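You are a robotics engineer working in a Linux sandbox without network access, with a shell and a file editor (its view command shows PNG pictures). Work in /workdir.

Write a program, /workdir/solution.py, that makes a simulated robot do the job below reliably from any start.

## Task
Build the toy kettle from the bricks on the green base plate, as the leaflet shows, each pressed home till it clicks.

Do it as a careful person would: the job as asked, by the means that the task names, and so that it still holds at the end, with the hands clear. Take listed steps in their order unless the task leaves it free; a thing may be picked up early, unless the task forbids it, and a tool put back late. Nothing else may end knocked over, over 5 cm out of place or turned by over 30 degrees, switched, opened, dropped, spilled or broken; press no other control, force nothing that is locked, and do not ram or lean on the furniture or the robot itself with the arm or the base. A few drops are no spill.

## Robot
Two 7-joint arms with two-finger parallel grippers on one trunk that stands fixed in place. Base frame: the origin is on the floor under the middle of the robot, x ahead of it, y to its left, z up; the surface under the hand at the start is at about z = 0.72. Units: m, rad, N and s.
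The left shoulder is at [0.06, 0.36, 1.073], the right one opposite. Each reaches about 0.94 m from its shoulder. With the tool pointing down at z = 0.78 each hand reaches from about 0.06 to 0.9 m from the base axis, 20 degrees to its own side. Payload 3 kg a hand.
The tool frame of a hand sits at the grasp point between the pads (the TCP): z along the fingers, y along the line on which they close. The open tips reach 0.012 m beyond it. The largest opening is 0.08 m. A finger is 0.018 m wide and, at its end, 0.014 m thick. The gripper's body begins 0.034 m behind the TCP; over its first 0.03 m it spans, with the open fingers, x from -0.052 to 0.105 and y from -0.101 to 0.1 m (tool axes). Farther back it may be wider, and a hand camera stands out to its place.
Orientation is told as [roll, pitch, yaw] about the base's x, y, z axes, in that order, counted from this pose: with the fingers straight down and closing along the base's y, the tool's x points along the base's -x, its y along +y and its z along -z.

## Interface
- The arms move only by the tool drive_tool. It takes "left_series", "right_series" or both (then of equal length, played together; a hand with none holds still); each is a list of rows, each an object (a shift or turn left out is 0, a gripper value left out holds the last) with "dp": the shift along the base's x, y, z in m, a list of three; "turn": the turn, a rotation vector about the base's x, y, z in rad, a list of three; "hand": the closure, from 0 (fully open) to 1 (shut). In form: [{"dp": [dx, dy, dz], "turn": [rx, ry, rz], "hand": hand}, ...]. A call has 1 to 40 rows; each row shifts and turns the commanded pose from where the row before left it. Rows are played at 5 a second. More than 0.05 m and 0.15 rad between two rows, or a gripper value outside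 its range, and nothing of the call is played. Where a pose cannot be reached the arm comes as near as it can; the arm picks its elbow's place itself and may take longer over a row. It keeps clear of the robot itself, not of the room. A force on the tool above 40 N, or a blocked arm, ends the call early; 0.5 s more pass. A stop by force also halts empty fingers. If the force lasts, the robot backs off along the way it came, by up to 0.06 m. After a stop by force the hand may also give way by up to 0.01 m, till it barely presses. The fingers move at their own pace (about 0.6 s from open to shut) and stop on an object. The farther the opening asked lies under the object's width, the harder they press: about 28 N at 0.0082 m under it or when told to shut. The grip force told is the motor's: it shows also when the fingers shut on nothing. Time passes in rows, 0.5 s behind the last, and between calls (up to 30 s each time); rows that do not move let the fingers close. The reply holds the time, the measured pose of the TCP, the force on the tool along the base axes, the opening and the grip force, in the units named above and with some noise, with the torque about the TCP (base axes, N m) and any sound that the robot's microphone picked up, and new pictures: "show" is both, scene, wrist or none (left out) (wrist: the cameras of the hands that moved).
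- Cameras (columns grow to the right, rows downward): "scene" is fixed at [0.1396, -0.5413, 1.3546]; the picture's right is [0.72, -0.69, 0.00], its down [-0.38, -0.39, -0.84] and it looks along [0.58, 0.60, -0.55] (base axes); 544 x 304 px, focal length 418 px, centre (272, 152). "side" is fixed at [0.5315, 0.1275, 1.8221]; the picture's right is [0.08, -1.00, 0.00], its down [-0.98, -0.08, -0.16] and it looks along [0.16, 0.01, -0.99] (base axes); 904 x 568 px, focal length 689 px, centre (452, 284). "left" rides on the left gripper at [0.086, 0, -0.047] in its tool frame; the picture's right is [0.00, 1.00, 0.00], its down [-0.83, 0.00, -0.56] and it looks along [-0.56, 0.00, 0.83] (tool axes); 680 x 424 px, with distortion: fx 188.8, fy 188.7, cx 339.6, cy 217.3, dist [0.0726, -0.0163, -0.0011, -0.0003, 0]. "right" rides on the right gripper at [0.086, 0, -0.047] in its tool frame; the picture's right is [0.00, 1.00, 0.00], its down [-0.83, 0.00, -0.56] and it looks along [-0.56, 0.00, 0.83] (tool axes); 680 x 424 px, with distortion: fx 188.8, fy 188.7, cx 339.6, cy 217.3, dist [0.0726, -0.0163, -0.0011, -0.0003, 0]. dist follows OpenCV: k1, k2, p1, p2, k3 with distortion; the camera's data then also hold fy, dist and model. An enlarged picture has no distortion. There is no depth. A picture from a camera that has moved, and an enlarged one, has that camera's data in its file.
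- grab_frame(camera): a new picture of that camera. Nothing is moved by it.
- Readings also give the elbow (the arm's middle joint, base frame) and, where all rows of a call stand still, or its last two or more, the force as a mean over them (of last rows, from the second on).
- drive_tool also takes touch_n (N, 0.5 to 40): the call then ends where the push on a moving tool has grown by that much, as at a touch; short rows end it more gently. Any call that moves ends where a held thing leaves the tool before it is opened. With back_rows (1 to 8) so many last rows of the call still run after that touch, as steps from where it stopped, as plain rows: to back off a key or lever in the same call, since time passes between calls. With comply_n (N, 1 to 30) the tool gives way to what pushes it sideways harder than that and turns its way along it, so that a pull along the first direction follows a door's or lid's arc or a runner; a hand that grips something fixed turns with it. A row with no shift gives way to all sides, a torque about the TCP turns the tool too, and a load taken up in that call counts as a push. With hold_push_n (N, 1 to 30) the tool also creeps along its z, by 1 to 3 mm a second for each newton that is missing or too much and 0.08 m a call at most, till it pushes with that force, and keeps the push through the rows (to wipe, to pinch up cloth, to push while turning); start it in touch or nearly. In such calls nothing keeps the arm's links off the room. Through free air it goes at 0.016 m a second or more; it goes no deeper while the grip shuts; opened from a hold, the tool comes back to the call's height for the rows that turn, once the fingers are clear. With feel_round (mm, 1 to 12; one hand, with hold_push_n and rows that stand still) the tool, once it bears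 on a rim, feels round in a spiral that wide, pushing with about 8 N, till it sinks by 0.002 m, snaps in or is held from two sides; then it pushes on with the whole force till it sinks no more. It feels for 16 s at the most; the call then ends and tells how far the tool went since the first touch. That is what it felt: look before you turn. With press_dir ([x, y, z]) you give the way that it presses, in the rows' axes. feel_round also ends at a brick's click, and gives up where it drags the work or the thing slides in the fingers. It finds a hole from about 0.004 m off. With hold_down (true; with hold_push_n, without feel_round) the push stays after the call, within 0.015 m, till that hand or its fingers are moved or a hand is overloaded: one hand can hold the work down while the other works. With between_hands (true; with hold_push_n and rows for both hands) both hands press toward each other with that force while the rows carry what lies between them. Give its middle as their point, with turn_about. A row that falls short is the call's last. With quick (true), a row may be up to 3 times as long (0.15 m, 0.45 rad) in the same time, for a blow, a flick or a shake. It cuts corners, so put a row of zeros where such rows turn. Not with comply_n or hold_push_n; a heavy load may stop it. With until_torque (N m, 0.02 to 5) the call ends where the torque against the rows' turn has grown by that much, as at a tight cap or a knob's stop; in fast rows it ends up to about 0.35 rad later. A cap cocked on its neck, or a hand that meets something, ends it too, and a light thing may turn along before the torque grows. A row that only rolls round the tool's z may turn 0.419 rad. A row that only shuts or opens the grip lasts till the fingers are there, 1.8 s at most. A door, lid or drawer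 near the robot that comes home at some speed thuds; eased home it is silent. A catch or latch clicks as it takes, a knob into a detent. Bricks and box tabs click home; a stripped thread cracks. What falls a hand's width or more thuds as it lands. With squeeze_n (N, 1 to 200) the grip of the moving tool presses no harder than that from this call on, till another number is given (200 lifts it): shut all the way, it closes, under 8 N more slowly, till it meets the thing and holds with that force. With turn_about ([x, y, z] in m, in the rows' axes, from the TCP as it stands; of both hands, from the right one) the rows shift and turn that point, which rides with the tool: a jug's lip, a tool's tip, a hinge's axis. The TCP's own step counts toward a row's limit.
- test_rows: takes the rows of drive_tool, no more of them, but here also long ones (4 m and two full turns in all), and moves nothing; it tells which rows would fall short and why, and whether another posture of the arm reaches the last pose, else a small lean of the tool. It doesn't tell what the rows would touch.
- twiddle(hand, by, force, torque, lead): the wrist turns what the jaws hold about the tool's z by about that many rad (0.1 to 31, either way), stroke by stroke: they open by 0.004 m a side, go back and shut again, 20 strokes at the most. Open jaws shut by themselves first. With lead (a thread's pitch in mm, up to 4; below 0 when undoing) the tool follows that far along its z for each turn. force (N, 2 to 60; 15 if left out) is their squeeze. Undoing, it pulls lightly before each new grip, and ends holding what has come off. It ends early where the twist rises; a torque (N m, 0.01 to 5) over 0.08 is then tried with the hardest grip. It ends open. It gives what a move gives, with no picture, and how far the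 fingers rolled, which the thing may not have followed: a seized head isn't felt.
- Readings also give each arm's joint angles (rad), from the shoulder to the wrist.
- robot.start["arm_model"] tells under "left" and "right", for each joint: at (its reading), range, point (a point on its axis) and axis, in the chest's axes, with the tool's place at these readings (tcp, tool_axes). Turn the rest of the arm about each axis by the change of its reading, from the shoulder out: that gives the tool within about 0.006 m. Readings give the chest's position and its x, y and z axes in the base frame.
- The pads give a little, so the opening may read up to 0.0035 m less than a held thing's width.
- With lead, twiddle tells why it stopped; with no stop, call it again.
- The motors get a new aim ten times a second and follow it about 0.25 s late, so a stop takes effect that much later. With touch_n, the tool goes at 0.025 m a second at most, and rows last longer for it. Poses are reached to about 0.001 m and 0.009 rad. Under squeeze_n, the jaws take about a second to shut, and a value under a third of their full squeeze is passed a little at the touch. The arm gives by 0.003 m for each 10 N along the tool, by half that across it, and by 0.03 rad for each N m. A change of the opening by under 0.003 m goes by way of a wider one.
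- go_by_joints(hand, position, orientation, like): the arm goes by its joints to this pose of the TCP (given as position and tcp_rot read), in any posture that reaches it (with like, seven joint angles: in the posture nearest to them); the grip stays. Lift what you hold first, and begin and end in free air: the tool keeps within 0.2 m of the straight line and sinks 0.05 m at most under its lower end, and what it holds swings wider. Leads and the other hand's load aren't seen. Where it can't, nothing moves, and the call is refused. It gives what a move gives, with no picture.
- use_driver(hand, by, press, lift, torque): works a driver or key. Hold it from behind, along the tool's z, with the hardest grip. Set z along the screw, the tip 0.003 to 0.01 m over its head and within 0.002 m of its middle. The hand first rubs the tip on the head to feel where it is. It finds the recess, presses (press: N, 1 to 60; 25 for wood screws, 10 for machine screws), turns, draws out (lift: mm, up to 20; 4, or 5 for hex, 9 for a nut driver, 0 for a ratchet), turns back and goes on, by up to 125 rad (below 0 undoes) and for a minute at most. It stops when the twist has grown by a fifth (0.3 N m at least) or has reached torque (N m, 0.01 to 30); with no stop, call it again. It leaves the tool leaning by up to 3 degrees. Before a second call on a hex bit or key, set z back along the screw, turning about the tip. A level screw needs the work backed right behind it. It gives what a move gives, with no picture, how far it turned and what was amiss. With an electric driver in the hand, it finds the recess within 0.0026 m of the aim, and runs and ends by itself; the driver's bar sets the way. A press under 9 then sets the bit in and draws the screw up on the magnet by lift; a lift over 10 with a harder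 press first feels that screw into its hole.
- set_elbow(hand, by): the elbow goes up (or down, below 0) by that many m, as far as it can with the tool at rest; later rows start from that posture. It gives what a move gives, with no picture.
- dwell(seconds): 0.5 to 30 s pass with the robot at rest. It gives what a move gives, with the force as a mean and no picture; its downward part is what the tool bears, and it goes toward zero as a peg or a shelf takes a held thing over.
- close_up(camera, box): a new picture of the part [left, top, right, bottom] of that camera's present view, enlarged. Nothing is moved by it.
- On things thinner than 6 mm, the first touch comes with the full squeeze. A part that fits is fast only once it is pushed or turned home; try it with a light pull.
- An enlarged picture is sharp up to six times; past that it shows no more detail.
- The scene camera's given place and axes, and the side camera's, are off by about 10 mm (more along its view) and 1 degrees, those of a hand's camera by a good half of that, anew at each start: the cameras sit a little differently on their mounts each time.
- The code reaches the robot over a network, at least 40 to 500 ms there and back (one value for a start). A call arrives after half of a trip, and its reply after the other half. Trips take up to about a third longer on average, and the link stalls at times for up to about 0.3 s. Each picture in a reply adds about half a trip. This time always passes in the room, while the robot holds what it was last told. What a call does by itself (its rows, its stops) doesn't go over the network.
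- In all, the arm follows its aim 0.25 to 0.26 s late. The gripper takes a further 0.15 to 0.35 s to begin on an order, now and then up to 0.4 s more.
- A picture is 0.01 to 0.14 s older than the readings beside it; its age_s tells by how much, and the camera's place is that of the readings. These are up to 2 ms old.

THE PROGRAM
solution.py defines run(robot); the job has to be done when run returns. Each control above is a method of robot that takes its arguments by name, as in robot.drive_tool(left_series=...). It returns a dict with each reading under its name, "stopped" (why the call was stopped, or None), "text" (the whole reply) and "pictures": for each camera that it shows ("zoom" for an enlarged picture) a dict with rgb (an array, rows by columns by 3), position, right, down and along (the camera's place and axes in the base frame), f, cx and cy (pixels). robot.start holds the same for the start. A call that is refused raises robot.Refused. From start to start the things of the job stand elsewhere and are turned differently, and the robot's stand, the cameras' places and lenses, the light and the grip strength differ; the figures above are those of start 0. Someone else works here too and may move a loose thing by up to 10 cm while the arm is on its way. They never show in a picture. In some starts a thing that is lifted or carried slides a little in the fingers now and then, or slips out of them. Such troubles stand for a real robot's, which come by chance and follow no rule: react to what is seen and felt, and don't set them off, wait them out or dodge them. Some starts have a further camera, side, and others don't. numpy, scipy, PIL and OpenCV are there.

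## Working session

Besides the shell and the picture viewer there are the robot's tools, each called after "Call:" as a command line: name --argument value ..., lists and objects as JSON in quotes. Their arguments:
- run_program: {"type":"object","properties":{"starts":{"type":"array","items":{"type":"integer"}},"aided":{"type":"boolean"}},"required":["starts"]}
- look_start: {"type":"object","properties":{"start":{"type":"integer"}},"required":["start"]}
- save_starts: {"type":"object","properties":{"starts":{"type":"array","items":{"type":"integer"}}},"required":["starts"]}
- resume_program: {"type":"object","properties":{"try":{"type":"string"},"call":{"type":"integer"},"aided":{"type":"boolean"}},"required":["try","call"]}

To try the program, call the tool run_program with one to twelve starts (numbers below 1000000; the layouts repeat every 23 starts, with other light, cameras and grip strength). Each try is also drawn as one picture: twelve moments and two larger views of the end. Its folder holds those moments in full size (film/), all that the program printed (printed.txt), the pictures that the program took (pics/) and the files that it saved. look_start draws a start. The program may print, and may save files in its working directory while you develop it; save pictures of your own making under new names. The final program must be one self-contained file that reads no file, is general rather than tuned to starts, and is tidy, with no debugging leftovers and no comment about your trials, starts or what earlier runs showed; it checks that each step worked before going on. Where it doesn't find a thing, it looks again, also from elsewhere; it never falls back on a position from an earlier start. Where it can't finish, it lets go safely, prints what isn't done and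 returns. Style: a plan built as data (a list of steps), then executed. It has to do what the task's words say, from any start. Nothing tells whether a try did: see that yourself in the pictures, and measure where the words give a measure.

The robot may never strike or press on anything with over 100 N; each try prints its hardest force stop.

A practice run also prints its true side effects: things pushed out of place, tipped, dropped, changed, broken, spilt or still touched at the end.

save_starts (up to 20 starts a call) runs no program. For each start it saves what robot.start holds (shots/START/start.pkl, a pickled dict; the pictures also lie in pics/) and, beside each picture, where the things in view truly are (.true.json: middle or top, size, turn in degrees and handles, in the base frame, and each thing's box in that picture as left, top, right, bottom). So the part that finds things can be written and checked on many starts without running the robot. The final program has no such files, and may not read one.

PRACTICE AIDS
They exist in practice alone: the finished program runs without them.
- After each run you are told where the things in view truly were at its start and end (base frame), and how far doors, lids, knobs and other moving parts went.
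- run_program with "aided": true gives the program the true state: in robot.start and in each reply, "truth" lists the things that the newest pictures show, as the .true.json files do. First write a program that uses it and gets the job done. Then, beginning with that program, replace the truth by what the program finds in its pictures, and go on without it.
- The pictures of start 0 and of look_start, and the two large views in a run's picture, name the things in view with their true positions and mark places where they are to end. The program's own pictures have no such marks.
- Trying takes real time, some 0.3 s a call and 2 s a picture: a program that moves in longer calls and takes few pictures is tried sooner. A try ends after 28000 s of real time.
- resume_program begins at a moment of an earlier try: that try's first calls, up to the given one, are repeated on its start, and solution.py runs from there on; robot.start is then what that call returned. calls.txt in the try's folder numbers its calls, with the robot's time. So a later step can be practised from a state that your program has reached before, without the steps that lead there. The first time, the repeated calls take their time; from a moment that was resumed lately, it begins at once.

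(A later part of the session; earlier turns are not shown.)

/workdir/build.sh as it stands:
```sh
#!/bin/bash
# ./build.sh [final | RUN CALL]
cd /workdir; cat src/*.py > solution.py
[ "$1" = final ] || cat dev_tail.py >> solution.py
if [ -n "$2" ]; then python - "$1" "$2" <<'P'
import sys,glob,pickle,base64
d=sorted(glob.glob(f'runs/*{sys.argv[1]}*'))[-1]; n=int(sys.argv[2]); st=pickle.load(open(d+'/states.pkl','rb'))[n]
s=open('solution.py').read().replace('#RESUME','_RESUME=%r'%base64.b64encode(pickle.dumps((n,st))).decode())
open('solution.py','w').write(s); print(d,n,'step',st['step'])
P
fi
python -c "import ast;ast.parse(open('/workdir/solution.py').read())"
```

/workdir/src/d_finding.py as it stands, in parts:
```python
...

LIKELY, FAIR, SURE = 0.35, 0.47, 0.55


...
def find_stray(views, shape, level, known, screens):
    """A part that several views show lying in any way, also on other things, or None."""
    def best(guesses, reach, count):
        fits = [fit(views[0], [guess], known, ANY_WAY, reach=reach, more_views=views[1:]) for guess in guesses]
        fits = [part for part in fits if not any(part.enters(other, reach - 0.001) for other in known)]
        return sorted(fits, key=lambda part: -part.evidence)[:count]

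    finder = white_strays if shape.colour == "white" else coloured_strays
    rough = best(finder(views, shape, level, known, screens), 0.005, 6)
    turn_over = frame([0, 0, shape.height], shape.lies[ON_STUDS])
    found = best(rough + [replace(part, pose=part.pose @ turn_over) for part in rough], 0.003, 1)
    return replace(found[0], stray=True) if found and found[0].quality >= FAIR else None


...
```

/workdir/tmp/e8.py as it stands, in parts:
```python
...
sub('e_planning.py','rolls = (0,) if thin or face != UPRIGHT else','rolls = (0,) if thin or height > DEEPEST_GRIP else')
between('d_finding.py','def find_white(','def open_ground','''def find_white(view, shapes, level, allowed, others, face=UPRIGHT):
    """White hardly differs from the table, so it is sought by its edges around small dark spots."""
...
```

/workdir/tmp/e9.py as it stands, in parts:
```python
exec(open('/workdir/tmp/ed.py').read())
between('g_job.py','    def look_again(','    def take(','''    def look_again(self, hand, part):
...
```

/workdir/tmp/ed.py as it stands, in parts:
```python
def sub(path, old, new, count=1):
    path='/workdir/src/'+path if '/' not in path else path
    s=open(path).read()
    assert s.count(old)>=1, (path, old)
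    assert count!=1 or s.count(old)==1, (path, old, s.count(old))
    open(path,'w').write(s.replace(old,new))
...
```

```bash
cd /workdir && python - <<'P'
exec(open('/workdir/tmp/ed.py').read())
sub('d_finding.py','''    found = best(rough + [replace(part, pose=part.pose @ turn_over) for part in rough], 0.003, 1)
    return replace(found[0], stray=True) if found and found[0].quality >= FAIR else None
''','''    for part in best(rough + [replace(part, pose=part.pose @ turn_over) for part in rough], 0.003, 1):
        if part.quality >= FAIR and part.evidence >= LEAST_EVIDENCE:
            return replace(part, stray=True)
    return None
''')
sub('d_finding.py','''LIKELY, FAIR, SURE = 0.35, 0.47, 0.55
''','''LIKELY, FAIR, SURE = 0.35, 0.47, 0.55       # qualities of a fit
LEAST_EVIDENCE = 40
''')
P
cat src/e_planning.py
```

```text
# ---------------------------------------------------------------------------- the gripper and its reach

DOWN = np.diag([-1.0, 1.0, -1.0])
TIP, PAD, FINGER, WIDEST = 0.0124, 0.0092, 0.015, 0.08
UPPER_ARM, FOREARM, FOREARM_KINK, WRIST_OFFSET, FLANGE = 0.3266, 0.3928, 0.211, 0.088, 0.207
ROLL_MIDDLE, ROLL_RANGE, LEAST_BEND = np.radians(-45), np.radians(152), -0.4
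ELBOW_ROOM = 0.16       # how far a wrist may go sideways beyond its shoulder before the forearm meets the room
HAND_BOXES = np.array([((-0.020, -0.102, -0.046), (0.020, 0.102, -0.034)),
                       ((-0.031, -0.104, -0.100), (0.031, 0.104, -0.044)),
                       ((-0.054, -0.030, -0.095), (0.000, 0.030, -0.044)),
                       ((0.000, -0.018, -0.095), (0.112, 0.018, -0.038)),
                       ((-0.055, -0.055, -0.300), (0.055, 0.055, -0.095))])


def tool_pose(position, yaw, pitch=0.0, roll=0.0):
    """The camera looks along the yaw; a pitch points the fingers back, under the camera."""
    return frame(position, rot_z(yaw) @ rot([0, pitch, 0]) @ rot([roll, 0, 0]) @ DOWN)


def finger_boxes(opening):
    inner = opening / 2
    boxes = np.array([((-PAD, inner, -0.008), (PAD, inner + FINGER, TIP)),
                      ((-0.010, inner, -0.016), (0.010, inner + 0.020, -0.008)),
                      ((-0.011, inner, -0.034), (0.011, inner + 0.026, -0.016))])
    return np.vstack([boxes, np.sort(boxes * [1, -1, 1], axis=1)])


def box_gap(pose, boxes, points):
    """The least distance, up to 0.05 m, between some points and boxes given by two corners."""
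    local = apply(inverse(pose), points)
    local = local[np.all((local > boxes.min(axis=(0, 1)) - 0.05) & (local < boxes.max(axis=(0, 1)) + 0.05), axis=1)]
    outside = np.maximum(np.maximum(boxes[:, 0] - local[:, None], local[:, None] - boxes[:, 1]), 0)
    return np.sqrt(np.min(np.sum(outside ** 2, axis=2), initial=0.05 ** 2))


def gripper_gap(tool, opening, points):
    return box_gap(tool, np.vstack([finger_boxes(opening), HAND_BOXES]), points)


def lowest(pose, boxes):
    up = pose[2, :3]
    return pose[2, 3] + np.minimum(boxes[:, 0] * up, boxes[:, 1] * up).sum(axis=1).min()


def swing_and_yaw(tool):
    axis = np.cross(-UP, tool[:3, 2])
    swing = unit(axis) * np.arcsin(min(np.linalg.norm(axis), 1.0))
    return swing, heading(rot(-swing) @ tool[:3, :3] @ DOWN)


@dataclass(eq=False)
class Arm:
    side: str
    shoulder: np.ndarray

    @property
    def sign(self):
        return 1 if self.side == "left" else -1

    def outward(self, point):
        return unit((point - self.shoulder) * [1, 1, 0])

    def posture(self, tool):
        """The reach that is left over at a pose, and the wrist's roll from the middle of its range."""
        fingers = tool[:3, 2]
        flange = tool[:3, 3] - FLANGE * fingers - self.shoulder
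        across = flange - flange @ fingers * fingers
        spare = UPPER_ARM + FOREARM - np.hypot(flange @ fingers, np.linalg.norm(across) - WRIST_OFFSET)
        roll = np.arctan2(across @ tool[:3, 1], across @ tool[:3, 0]) + np.pi
        return spare, wrap(self.sign * roll - ROLL_MIDDLE)

    def elbow_lean(self, tool, elbow):
        """How far the elbow would lean away from the trunk with the tool upright and its roll in the middle."""
        line = unit(tool[:3, 3] - FLANGE * tool[:3, 2] - self.shoulder)
        left = unit(np.cross(UP, line))
        lean = np.arctan2(self.sign * (elbow - self.shoulder) @ left, (elbow - self.shoulder) @ np.cross(line, left))
        return lean + 0.11 * self.posture(tool)[1] + 0.7 * self.sign * tool[:3, 2] @ left

    def bend(self, tool):
        """How far the wrist bends the fingers down from the forearm's line, with the elbow up."""
        fingers = tool[:3, 2]
        flange = tool[:3, 3] - FLANGE * fingers - self.shoulder
        wrist = flange - WRIST_OFFSET * unit(flange - flange @ fingers * fingers)
        span = np.linalg.norm(wrist)
        corner = np.arccos(min((FOREARM ** 2 + span ** 2 - UPPER_ARM ** 2) / (2 * FOREARM * span), 1.0))
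        forearm = np.arcsin(wrist[2] / span) - corner - FOREARM_KINK
        return forearm + np.pi / 2 - np.arctan2(fingers @ unit(wrist * [1, 1, 0]), -fingers[2])

    def sideways(self, tool):
        """How far the wrist is out beyond the shoulder; a steep outward tilt swings the elbow out further."""
        tilt = -self.sign * tool[1, 2]
        return self.sign * (tool[1, 3] - self.shoulder[1]) + FLANGE * tilt + 0.45 * max(tilt - 0.3, 0.0)

    def reaches(self, tool, spare=0.006):
        left_over, roll = self.posture(tool)
        return (left_over > spare and abs(roll) < ROLL_RANGE and self.sideways(tool) < ELBOW_ROOM
                and (tool[2, 2] < -0.99 or self.bend(tool) > LEAST_BEND))

    def between(self, start, goal, stride, turn):
        """Poses on the straight way to a goal, turning the way round that the wrist allows."""
        (swing, yaw), (goal_swing, goal_yaw) = swing_and_yaw(start), swing_and_yaw(goal)
        first, last = self.outward(start[:3, 3]), self.outward(goal[:3, 3])
        rolled = self.sign * (self.posture(goal)[1] - self.posture(start)[1]) + np.arcsin(np.cross(first, last)[2])
        spin = rolled + wrap(goal_yaw - yaw - rolled)
        shift = goal[:3, 3] - start[:3, 3]
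        count = max(np.linalg.norm(shift) / stride, (abs(spin) + np.linalg.norm(goal_swing - swing)) / turn)
        shares = np.linspace(0, 1, max(int(np.ceil(count - 1e-6)), 1) + 1)[1:]
        return [frame(start[:3, 3] + s * shift, rot(swing + s * (goal_swing - swing)) @ rot_z(yaw + s * spin) @ DOWN)
                for s in shares]


# ---------------------------------------------------------------------------- planning

SIDE_ROOM = 0.005
HAND_ROOM = 0.16
BUILDING_SPARE = 0.016
EASY_SPARE = 0.028
DEEPEST_GRIP = 0.034
RELEASE_PITCHES = np.radians(np.arange(-46, 77, 2))


class Setback(Exception):
    """Something went other than planned; the step may be tried again."""


@dataclass(frozen=True, eq=False)
class Grip:
    """A way to take a part: the tool's pose in the part's frame before and after the fingers close."""
    before: np.ndarray
    after: np.ndarray
    width: float
    opening: float
    cost: float = 0.0


def leaflet_points(pose, above=0.0):
    """Points on the leaflet's sheet and on the sides of its stand."""
    across, up = np.linspace(-0.5, 0.5, 43) * LEAFLET_WIDTH, np.arange(above, LEAFLET_LENGTH + 0.005, 0.01)
    sheet = [[x, 0, 0] + v * LEAFLET_RISE for x, v in product(across, up)]
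    sides = [[x, y, v * LEAFLET_RISE[2]] for x, v in product(across[[0, -1]], up)
             for y in np.arange(v * LEAFLET_RISE[1], LEAFLET_DEPTH, 0.012)]
    return apply(pose, np.vstack([sheet, sides]))


@cache
def carrying_grips(shape, face=UPRIGHT, stray=False):
    """The ways to take a part that lies on some face only to lay it elsewhere, the plainest first."""
    lying, size = shape.lying(face)
    half, height = size[:2] / 2, size[2]
    long, thin = max(half) > 2 * PITCH, height < 0.012
    pitches = (-46, -26, -20) * (face != UPRIGHT) + (-12, 0, 12, 20, 28, 36, 44)
    skews = (0,) if long or height > DEEPEST_GRIP else (0, -15, 15, -28, 28)
    rolls = (0,) if thin or height > DEEPEST_GRIP else (0, -10, 10, -18, 18)
    lifts = [lift for lift in (0, 0.002, 0.006, 0.01) if lift < height - 0.008] if stray else (0,)
    grips = []
    for quarter in range(4):
        along, width = half[quarter % 2], 2 * half[1 - quarter % 2]
        room = max(along - 0.006 - 0.006 * long, 0.0)
        slides = np.linspace(-room, room, 7 if long else 3 if room > 0.005 else 1)
        on_toe = shape.sloped and abs((shape.lies[face].T @ rot_z(quarter * np.pi / 2))[0, 1]) > 0.5
        for slide, pitch, skew, roll in product(slides, pitches, skews, rolls):
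            tilts, turn = np.radians([pitch, roll]), np.radians(skew)
            extent = width * np.cos(turn) + 2 * along * abs(np.sin(turn)) + height * abs(np.sin(tilts[1]))
            opening = extent + 2 * SIDE_ROOM
            yaws = quarter * np.pi / 2 + np.array([turn, 0])
            poses = [tool_pose(rot_z(yaw) @ [slide, 0, 0], yaw, *tilts) for yaw in yaws]
            if opening > WIDEST or (roll and skew) or (on_toe and (roll or face >= ON_STUDS)):
                continue
            tips = max(0.0015 if thin or on_toe or roll else 0.003, height - DEEPEST_GRIP + 0.004)
            rise = tips - lowest(poses[0], finger_boxes(opening))
            cost = abs(pitch) / 12 + abs(skew) / 9 + abs(roll) / 3 + 1.5 * abs(slide) / max(along, 0.01) + 2 * on_toe
            for lift in lifts[:2 if on_toe or roll else None]:
                before, after = (inverse(lying) @ shifted(pose, (rise + lift) * UP) for pose in poses)
                if box_gap(after, HAND_BOXES, shape.skin) > 0.002:
                    grips.append(Grip(before, after, width, opening, cost + 100 * lift))
    return sorted(grips, key=lambda grip: grip.cost)


def turns_left(shape, face):
    """How many quarter turns in the fingers it takes to right a part that lies on a face."""
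    return np.array([0, 1 + shape.long, 1 + shape.long, 1, 1, 2, 2], float)[face]


@cache
def righting_pitch(shape, hold):
    """(cost, pitch) at which a tool with these axes in a part lets it go, so that it falls on a better face."""
    ups = np.array([tool_pose((0, 0, 0), 0, pitch)[2, :3] for pitch in RELEASE_PITCHES]) @ np.reshape(hold, (3, 3)).T
    arms, rolled = shape.hull - shape.points[shape.types == BODY].mean(axis=0), ups
    for _ in range(150):
        pivots = arms[np.argmin(rolled @ arms.T, axis=1)]
        rolled = unit(rolled + 0.02 * unit(np.cross(rolled, np.cross(pivots, rolled))))
    faces = np.argmax(rolled @ shape.lies[:, 2].T, axis=1)
    askew, rests = (np.arccos(np.clip(np.sum(up * shape.lies[faces, 2], axis=1), -1, 1)) for up in (ups, rolled))
    steep = np.maximum(np.abs(RELEASE_PITCHES - 0.21) - 0.56, 0.0)
    costs = 15 * gaussian_filter1d(np.where(rests < 0.2, turns_left(shape, faces), 2.5), 3) + 6 * askew + 8 * steep
    return costs.min(), RELEASE_PITCHES[costs.argmin()]


def releases(part, hold, width):
    """(cost, pose over the origin) to let go a part that has the tool at hold: tilted to right it, or as it lies."""
    shape = part.shape
    options = [(15 * turns_left(shape, part.face), frame(axes=shape.lies[part.face]))]
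    if part.face != UPRIGHT:
        cost, pitch = righting_pitch(shape, tuple(hold[:3, :3].round(3).flat))
        options.insert(0, (cost, tool_pose((0, 0, 0), 0, pitch) @ inverse(hold)))
    for cost, pose in options:
        posed, tool = Part(shape, pose), pose @ hold
        bottom = posed.hull[:, 2].min()
        floor = min(bottom, lowest(tool, finger_boxes(width)), lowest(tool, HAND_BOXES) - 0.009)
        yield cost + 100 * (bottom - floor), shifted(pose, -np.r_[posed.centre[:2], floor])


@dataclass
class Table:
    """What is known of the table, and the plans that follow from it."""
    builder: Arm
    helper: Arm
    level: float = 0.72
    edge: float = None
    plate: np.ndarray = None
    leaflet: np.ndarray = None
    fixed: np.ndarray = field(default_factory=lambda: np.zeros((0, 3)))
    loose: list = field(default_factory=list)
    built: list = field(default_factory=list)
    doubted: list = field(default_factory=list)         # parts seen from afar that a close look did not bear out
    tried: Counter = field(default_factory=Counter)     # how often each grip has been used on a stray part
    extra_spare: float = 0.0

    @property
    def wanted(self):
        return [brick for brick in KETTLE if brick not in self.built]

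    @property
    def missing(self):
        """The shapes of which fewer are known than are wanted."""
        return list(Counter(brick.shape for brick in self.wanted) - Counter(part.shape for part in self.loose))

    @property
    def model(self):
        return [] if self.plate is None else model(self.plate, self.built)

    def forget_strays(self):
        self.loose = [part for part in self.loose if not part.stray]

    def obstacles(self, without=None, standing=None):
        parts = self.loose + (standing or self.model)
        return np.vstack([self.fixed, *(part.skin for part in parts if part is not without)])

    def free(self, arm, tool, opening, obstacles, gap=0.003):
        return (arm.reaches(tool) and lowest(tool, HAND_BOXES) > self.level + 0.008
                and gripper_gap(tool, opening, obstacles) > gap)

    def can_lay(self, arm, tool, width, obstacles):
        return (arm.reaches(tool, 0.015) and tool[:3, 2] @ arm.outward(tool[:3, 3]) > -0.05
                and arm.sideways(tool) < ELBOW_ROOM - 0.04 and arm.sign * tool[1, 2] > -0.55
                and self.free(arm, tool, width + 2 * SIDE_ROOM, obstacles, 0.008))

    def working_place(self):
        """Where the plate has to lie for the building hand to reach all that is still to be set."""
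        def spare(plate):
            tools = (brick.on(plate).pose @ tool_pose([brick.grip, 0, brick.tips + TIP], 0) for brick in self.wanted)
            return min((self.builder.posture(tool)[0] for tool in tools), default=1.0)

        place = self.plate
        if spare(place) < BUILDING_SPARE + self.extra_spare:
            while (spare(place) < EASY_SPARE + self.extra_spare + 0.004 * len(self.wanted) ** 0.5
                   and place[0, 3] > self.edge + 0.075):
                place = shifted(place, -0.004 * self.builder.outward(place[:3, 3]))
        return place if np.linalg.norm(place - self.plate) > 0.013 else self.plate

    def plate_way(self):
        """The plate at some places between where it lies and where it is needed."""
        shift = self.working_place()[:3, 3] - self.plate[:3, 3]
        shares = np.linspace(0, 1, int(np.linalg.norm(shift) / 0.015) + 2) if shift.any() else ()
        return [Part(BASE, shifted(self.plate, share * shift)) for share in shares]

    def building_grips(self, brick, plate):
        """The grips with which a brick can be set in its place."""
        place, shape = brick.on(plate).pose, brick.shape
        width = 2 * shape.half[1]
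        slides = (0, -PITCH, PITCH) if shape.long else (0,)
        for slide, flipped in product(slides, (False, True)):
            tool = tool_pose([brick.grip + slide, 0, brick.tips + TIP], np.pi * (brick.turned != flipped))
            if self.builder.reaches(place @ tool):
                yield Grip(tool, tool, width, width + 2 * SIDE_ROOM, flipped + 2 * bool(slide))

    def direct_pick(self, brick, parts, plate, gap=0.003):
        """The best (part, grip) by which the building hand takes one of these parts for a brick."""
        standing = model(plate, KETTLE[:KETTLE.index(brick)])
        options = []
        for part in (part for part in parts if part.shape is brick.shape and part.pose[2, 2] > 0.996):
            obstacles = self.obstacles(part, standing)
            for grip, turn in product(self.building_grips(brick, plate), range(part.shape.symmetry)):
                tool = frame(axes=rot_z(2 * np.pi * turn / part.shape.symmetry)) @ grip.before
                if self.free(self.builder, part.pose @ tool, grip.opening, obstacles, gap):
                    roll = self.builder.posture(part.pose @ tool)[1]
                    swing = angle_between(part.pose @ tool, brick.on(plate).pose @ grip.after)
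                    cost = grip.cost + 0.1 * abs(roll) + part.stray * (swing - 1)
                    options.append((cost, part, replace(grip, before=tool)))
        return min(options, key=lambda option: option[0])[1:] if options else None

    def awkward(self):
        """The (part, brick) pairs whose part has to be laid elsewhere before it can be used."""
        plate, way = self.working_place(), self.plate_way()
        unused, unserved = list(self.loose), []
        for brick in self.wanted:
            due = brick is self.wanted[0]
            clear = [part for part in unused if footprint_gap(part, way) > 0.008 and (due or not part.stray)]
            pick = self.direct_pick(brick, clear, plate, 0.003 if due else 0.0045)
            if pick:
                unused.remove(pick[0])
            else:
                unserved.append(brick)
        pairs = []
        for part in sorted(unused, key=lambda part: -part.centre[2] if part.stray else part.pose[0, 3]):
            brick = next((brick for brick in unserved if brick.shape is part.shape), None)
            if brick:
                unserved.remove(brick)
                pairs.append((part, brick))
        return pairs

    def places_for(self, part):
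        """Free poses on the table for a part, the nearest and roomiest first."""
        others = [other for other in self.loose if other is not part] + [Part(BASE, self.plate), *self.plate_way()]
        points = np.vstack([self.fixed[self.fixed[:, 2] < self.level + 0.03], *(other.skin for other in others)])
        nearest = cKDTree(points[:, :2])
        spots = np.array(list(product(self.edge + np.arange(0.024, 0.24, 0.012), np.arange(-0.3, 0.49, 0.015))))
        outline = part.shape.skin[part.shape.skin[:, 2] == 0][::2]
        places = []
        for yaw in np.arange(0, 2 * np.pi, np.radians(22.5)):
            rims = spots[:, None] + (outline @ rot_z(yaw).T)[:, :2]
            gaps = nearest.query(rims, distance_upper_bound=0.045)[0].min(axis=1)
            from_edge = rims[..., 0].min(axis=1) - self.edge
            fits = (gaps > 0.012) & (from_edge > 0.006)
            costs = (np.linalg.norm(spots - part.pose[:2, 3], axis=1) + 0.02 * abs(wrap(yaw - heading(part.pose)))
                     + 8 * np.maximum(0.032 - gaps, 0) + 4 * np.maximum(0.025 - from_edge, 0))
            places += [(cost, spot, yaw) for cost, spot in zip(costs[fits], spots[fits])]
        for _, spot, yaw in sorted(places, key=lambda place: place[0]):
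            yield frame([*spot, self.level], rot_z(yaw))

    def next_relay(self):
        """(part, arm, grip, place) for the next part that has to be laid elsewhere and can be, or None."""
        awkward = self.awkward()
        for part, brick in awkward:
            if relay := self.relay(part, brick):
                return part, *relay
        return next((self.clearing(part, brick) for part, brick in awkward if brick is self.wanted[0]), None)

    def clearing(self, part, brick):
        """(neighbour, arm, grip, place) to move a neighbour that keeps the hands from a part, or None."""
        distances = {other: np.linalg.norm(other.centre - part.centre) for other in self.loose if other is not part}
        near = sorted((other for other in distances if distances[other] < HAND_ROOM), key=distances.get)
        for count in range(1, len(near) + 1):
            if replace(self, loose=[other for other in self.loose if other not in near[:count]]).relay(part, brick):
                for other in near[:count][::-1]:
                    use = next(use for use in self.wanted if use.shape is other.shape)
                    if relay := self.relay(other, use, away_from=part):
                        return other, *relay
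        return None

    def relay(self, part, brick, away_from=None):
        """(arm, grip, place) to lay a part where it serves for a brick, or at least nearer to that."""
        if part.stray:
            return self.rescue(part)
        obstacles = self.obstacles(part)
        takes = []
        for arm in (self.builder, self.helper):
            grips = (grip for grip in carrying_grips(part.shape)
                     if self.free(arm, part.pose @ grip.before, grip.opening, obstacles))
            takes += [(arm, grip) for grip in islice(grips, 3)]
        takes.sort(key=lambda take: take[1].cost + 0.5 * (take[0] is self.helper))
        takes = [take for take in takes if take[1].cost < takes[0][1].cost + 2.6]
        plate = self.working_place()
        plain = [grip for grip in carrying_grips(part.shape) if grip.cost == 0]
        handy = any(arm is self.builder and grip.cost == 0 for arm, grip in takes)
        halfway = None
        for place in self.places_for(part) if takes else ():
            if (self.builder.posture(place @ plain[0].before)[0] < 0.02
                    or (away_from and np.linalg.norm(place[:3, 3] - away_from.centre) < HAND_ROOM + 0.01)):
                continue
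            for arm, grip in takes:
                tool = place @ grip.after
                if self.can_lay(arm, tool, grip.width, obstacles):
                    laid = Part(part.shape, place)
                    after = replace(self, loose=[laid if other is part else other for other in self.loose])
                    if after.direct_pick(brick, [laid], plate, 0.0048):
                        return arm, grip, place
                    retakes = (self.free(self.builder, place @ way.before, way.opening, obstacles, 0.008)
                               for way in plain)
                    if not (halfway or handy) and any(retakes):
                        halfway = arm, grip, place
                    break
        return halfway

    def rescue(self, part):
        """(arm, grip, place) to take a stray part from where it lies and stand it on the open table."""
        obstacles, up = self.obstacles(part), part.top_side
        takes = []
        for grip in carrying_grips(part.shape, part.face, True):
            tool = part.pose @ grip.before
            arms = [arm for arm in (self.builder, self.helper) if arm.reaches(tool)]
            if arms and tool[2, 2] < -0.6 and lowest(tool, finger_boxes(grip.opening)) > self.level and all(
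                    self.free(arms[0], shifted(tool, step * up), grip.opening, obstacles, gap)
                    for step, gap in ((0, 0.001), (0.002, 0.002), (0.012, 0.002), (0.024, 0.002))):
                tight = 1 - ramp(gripper_gap(shifted(tool, 0.003 * up), grip.opening, obstacles), 0.002, 0.005)
                effort = grip.cost + 2 * self.tried[grip] + 3 * tight
                takes += [(effort + cost + 0.5 * (arm is self.helper), arm, grip, pose)
                          for (cost, pose), arm in product(releases(part, grip.after, grip.width), arms)]
        places = [place for place in self.places_for(part) if place[0, 3] > self.edge + 0.05
                  and self.builder.posture(place @ tool_pose([0, 0, TIP], 0))[0] > 0.03] if takes else []
        places.sort(key=lambda place: part.face != UPRIGHT and abs(place[1, 3]) > 0.26)
        hopeless = set()
        for _, arm, grip, pose in sorted(takes, key=lambda take: take[0]):
            tool = pose @ grip.after
            if (arm, *tool[2, :2].round(2)) not in hopeless:
                hopeless.add((arm, *tool[2, :2].round(2)))
                for place in places:
                    if self.can_lay(arm, place @ tool, grip.width, obstacles):
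                        return arm, grip, place @ pose
        return None

    def parking(self, arm, tool, held, opening):
        """The nearest place at which a held part can be laid down."""
        obstacles = self.obstacles()
        load, hold = Part(held.shape, tool @ held.pose), inverse(held.pose)
        for (_, pose), place in product(releases(load, hold, opening), self.places_for(load)):
            if self.can_lay(arm, place @ pose @ hold, opening, obstacles):
                return place @ pose
        raise Setback(f"there is no room to lay the {held.shape.name} down")

    def sliding_touch(self, shift):
        """(tool pose, opening) with both fingertips on the model, from which it can be slid by a shift."""
        points = np.vstack([part.hull for part in self.model])
        obstacles = self.obstacles()
        options = []
        for x, y, yaw, opening in product(np.arange(-2, 3) * PITCH, np.arange(-4, 5) * PITCH / 2,
                                          (np.pi / 2, -np.pi / 2), (0.066, 0.034, 0.0)):
            tool = self.plate @ tool_pose([x, y, 0], yaw)
            local = apply(inverse(tool), points)
            tops = [points[(np.abs(local[:, 0]) < PAD - 0.002)
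                           & (np.abs(side * local[:, 1] - (opening + FINGER) / 2) < FINGER / 2 - 0.002), 2]
                    for side in (1, -1)]
            heights = [top.max(initial=0.0) for top in tops]
            tool[2, 3] = heights[0] + TIP
            if (min(heights) > 0 and np.ptp(heights) < 0.001 and self.builder.reaches(shifted(tool, shift), 0.01)
                    and self.builder.reaches(tool, 0.01)
                    and self.free(self.builder, shifted(tool, 0.004 * UP), opening, obstacles)):
                sideways = abs(np.cross(tool[:3, 3] - self.plate[:3, 3], unit(shift))[2])
                options.append((2 * sideways + np.hypot(x, y) - opening / 2, tool, opening))
        return min(options, key=lambda option: option[0])[1:] if options else None

    def route(self, arm, start, goal, opening, held=None):
        """Waypoints over everything to a goal, as low as that allows."""
        obstacles = self.obstacles()

        def clear(tool):
            load = tool @ held.pose if held else None
            return (arm.posture(tool)[0] > 0 and gripper_gap(tool, opening, obstacles) > 0.008
                    and (not held or box_gap(load, held.shape.box[None], obstacles) > 0.012))

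        def underside(tool):
            low = lowest(tool, np.vstack([finger_boxes(opening), HAND_BOXES]))
            return min(low, lowest(tool @ held.pose, held.shape.box[None])) if held else low

        for height in self.level + np.arange(0.033, 0.35, 0.008):
            first, last = (shifted(tool, UP * max(height - underside(tool), 0)) for tool in (start, goal))
            turn_last, turn_first = frame(last[:3, 3], first[:3, :3]), frame(first[:3, 3], last[:3, :3])
            drawn_in = shifted(turn_first, -0.08 * arm.outward(first[:3, 3]))
            for way in ([first, last], [first, turn_last, last], [first, turn_first, last], [first, drawn_in, last]):
                if all(arm.reaches(tool, 0) for tool in way[1:-1]) and all(
                        clear(tool) and underside(tool) > self.level + 0.03
                        for a, b in zip(way, way[1:]) for tool in [a, *arm.between(a, b, 0.012, 0.12)]):
                    return way + [goal]
        raise Setback("no free way for the hand")


def footprint_gap(part, others):
    """How far a part on the table stays from the ground that others cover."""
    return min((box_gap(other.pose, other.shape.box[None], part.skin) for other in others), default=1.0)
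```

```bash
cd /workdir && rm -rf src_v6 && cp -r src src_v6 && ./build.sh final && tail -30 solution.py && grep -n "open(\|pickle\|import os\|truth" solution.py; awk 'length>120' solution.py | wc -l; python -m pyflakes solution.py 2>&1 | head; md5sum solution.py
```

```text
                self.move(hand, self.rest_pose(hand), WIDEST)


PLAN = [
    ("calibrate the hand cameras on the base plate", Job.calibrate_cameras, ()),
    ("locate the leaflet", Job.locate_leaflet, ()),
    ("find the loose parts", Job.survey, ()),
    ("bring the parts and the plate within reach", Job.make_ready, ()),
    *((f"set the {brick.shape.name} at column {brick.column + 1}", Job.build, (brick,)) for brick in KETTLE),
    ("slide the model back to where the plate lay", Job.put_plate_back, ()),
    ("take the hands away", Job.withdraw, ()),
]


def run(robot):
    job = Job(robot)
    for number, (name, action, arguments) in enumerate(PLAN):
        for attempt in range(TRIES):
            try:
                if attempt:
                    job.recover()
                action(job, *arguments)
                break
            except TROUBLES as trouble:
                print(f"Setback while trying to {name}: {trouble}")
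        else:
            job.give_up()
            print("Not done:", "; ".join(name for name, _, _ in PLAN[number:]))
            return
    print("The kettle is built.")
0
python3.13: No module named pyflakes
272aa3a34b013b9276061c6151ea4f82  solution.py
```

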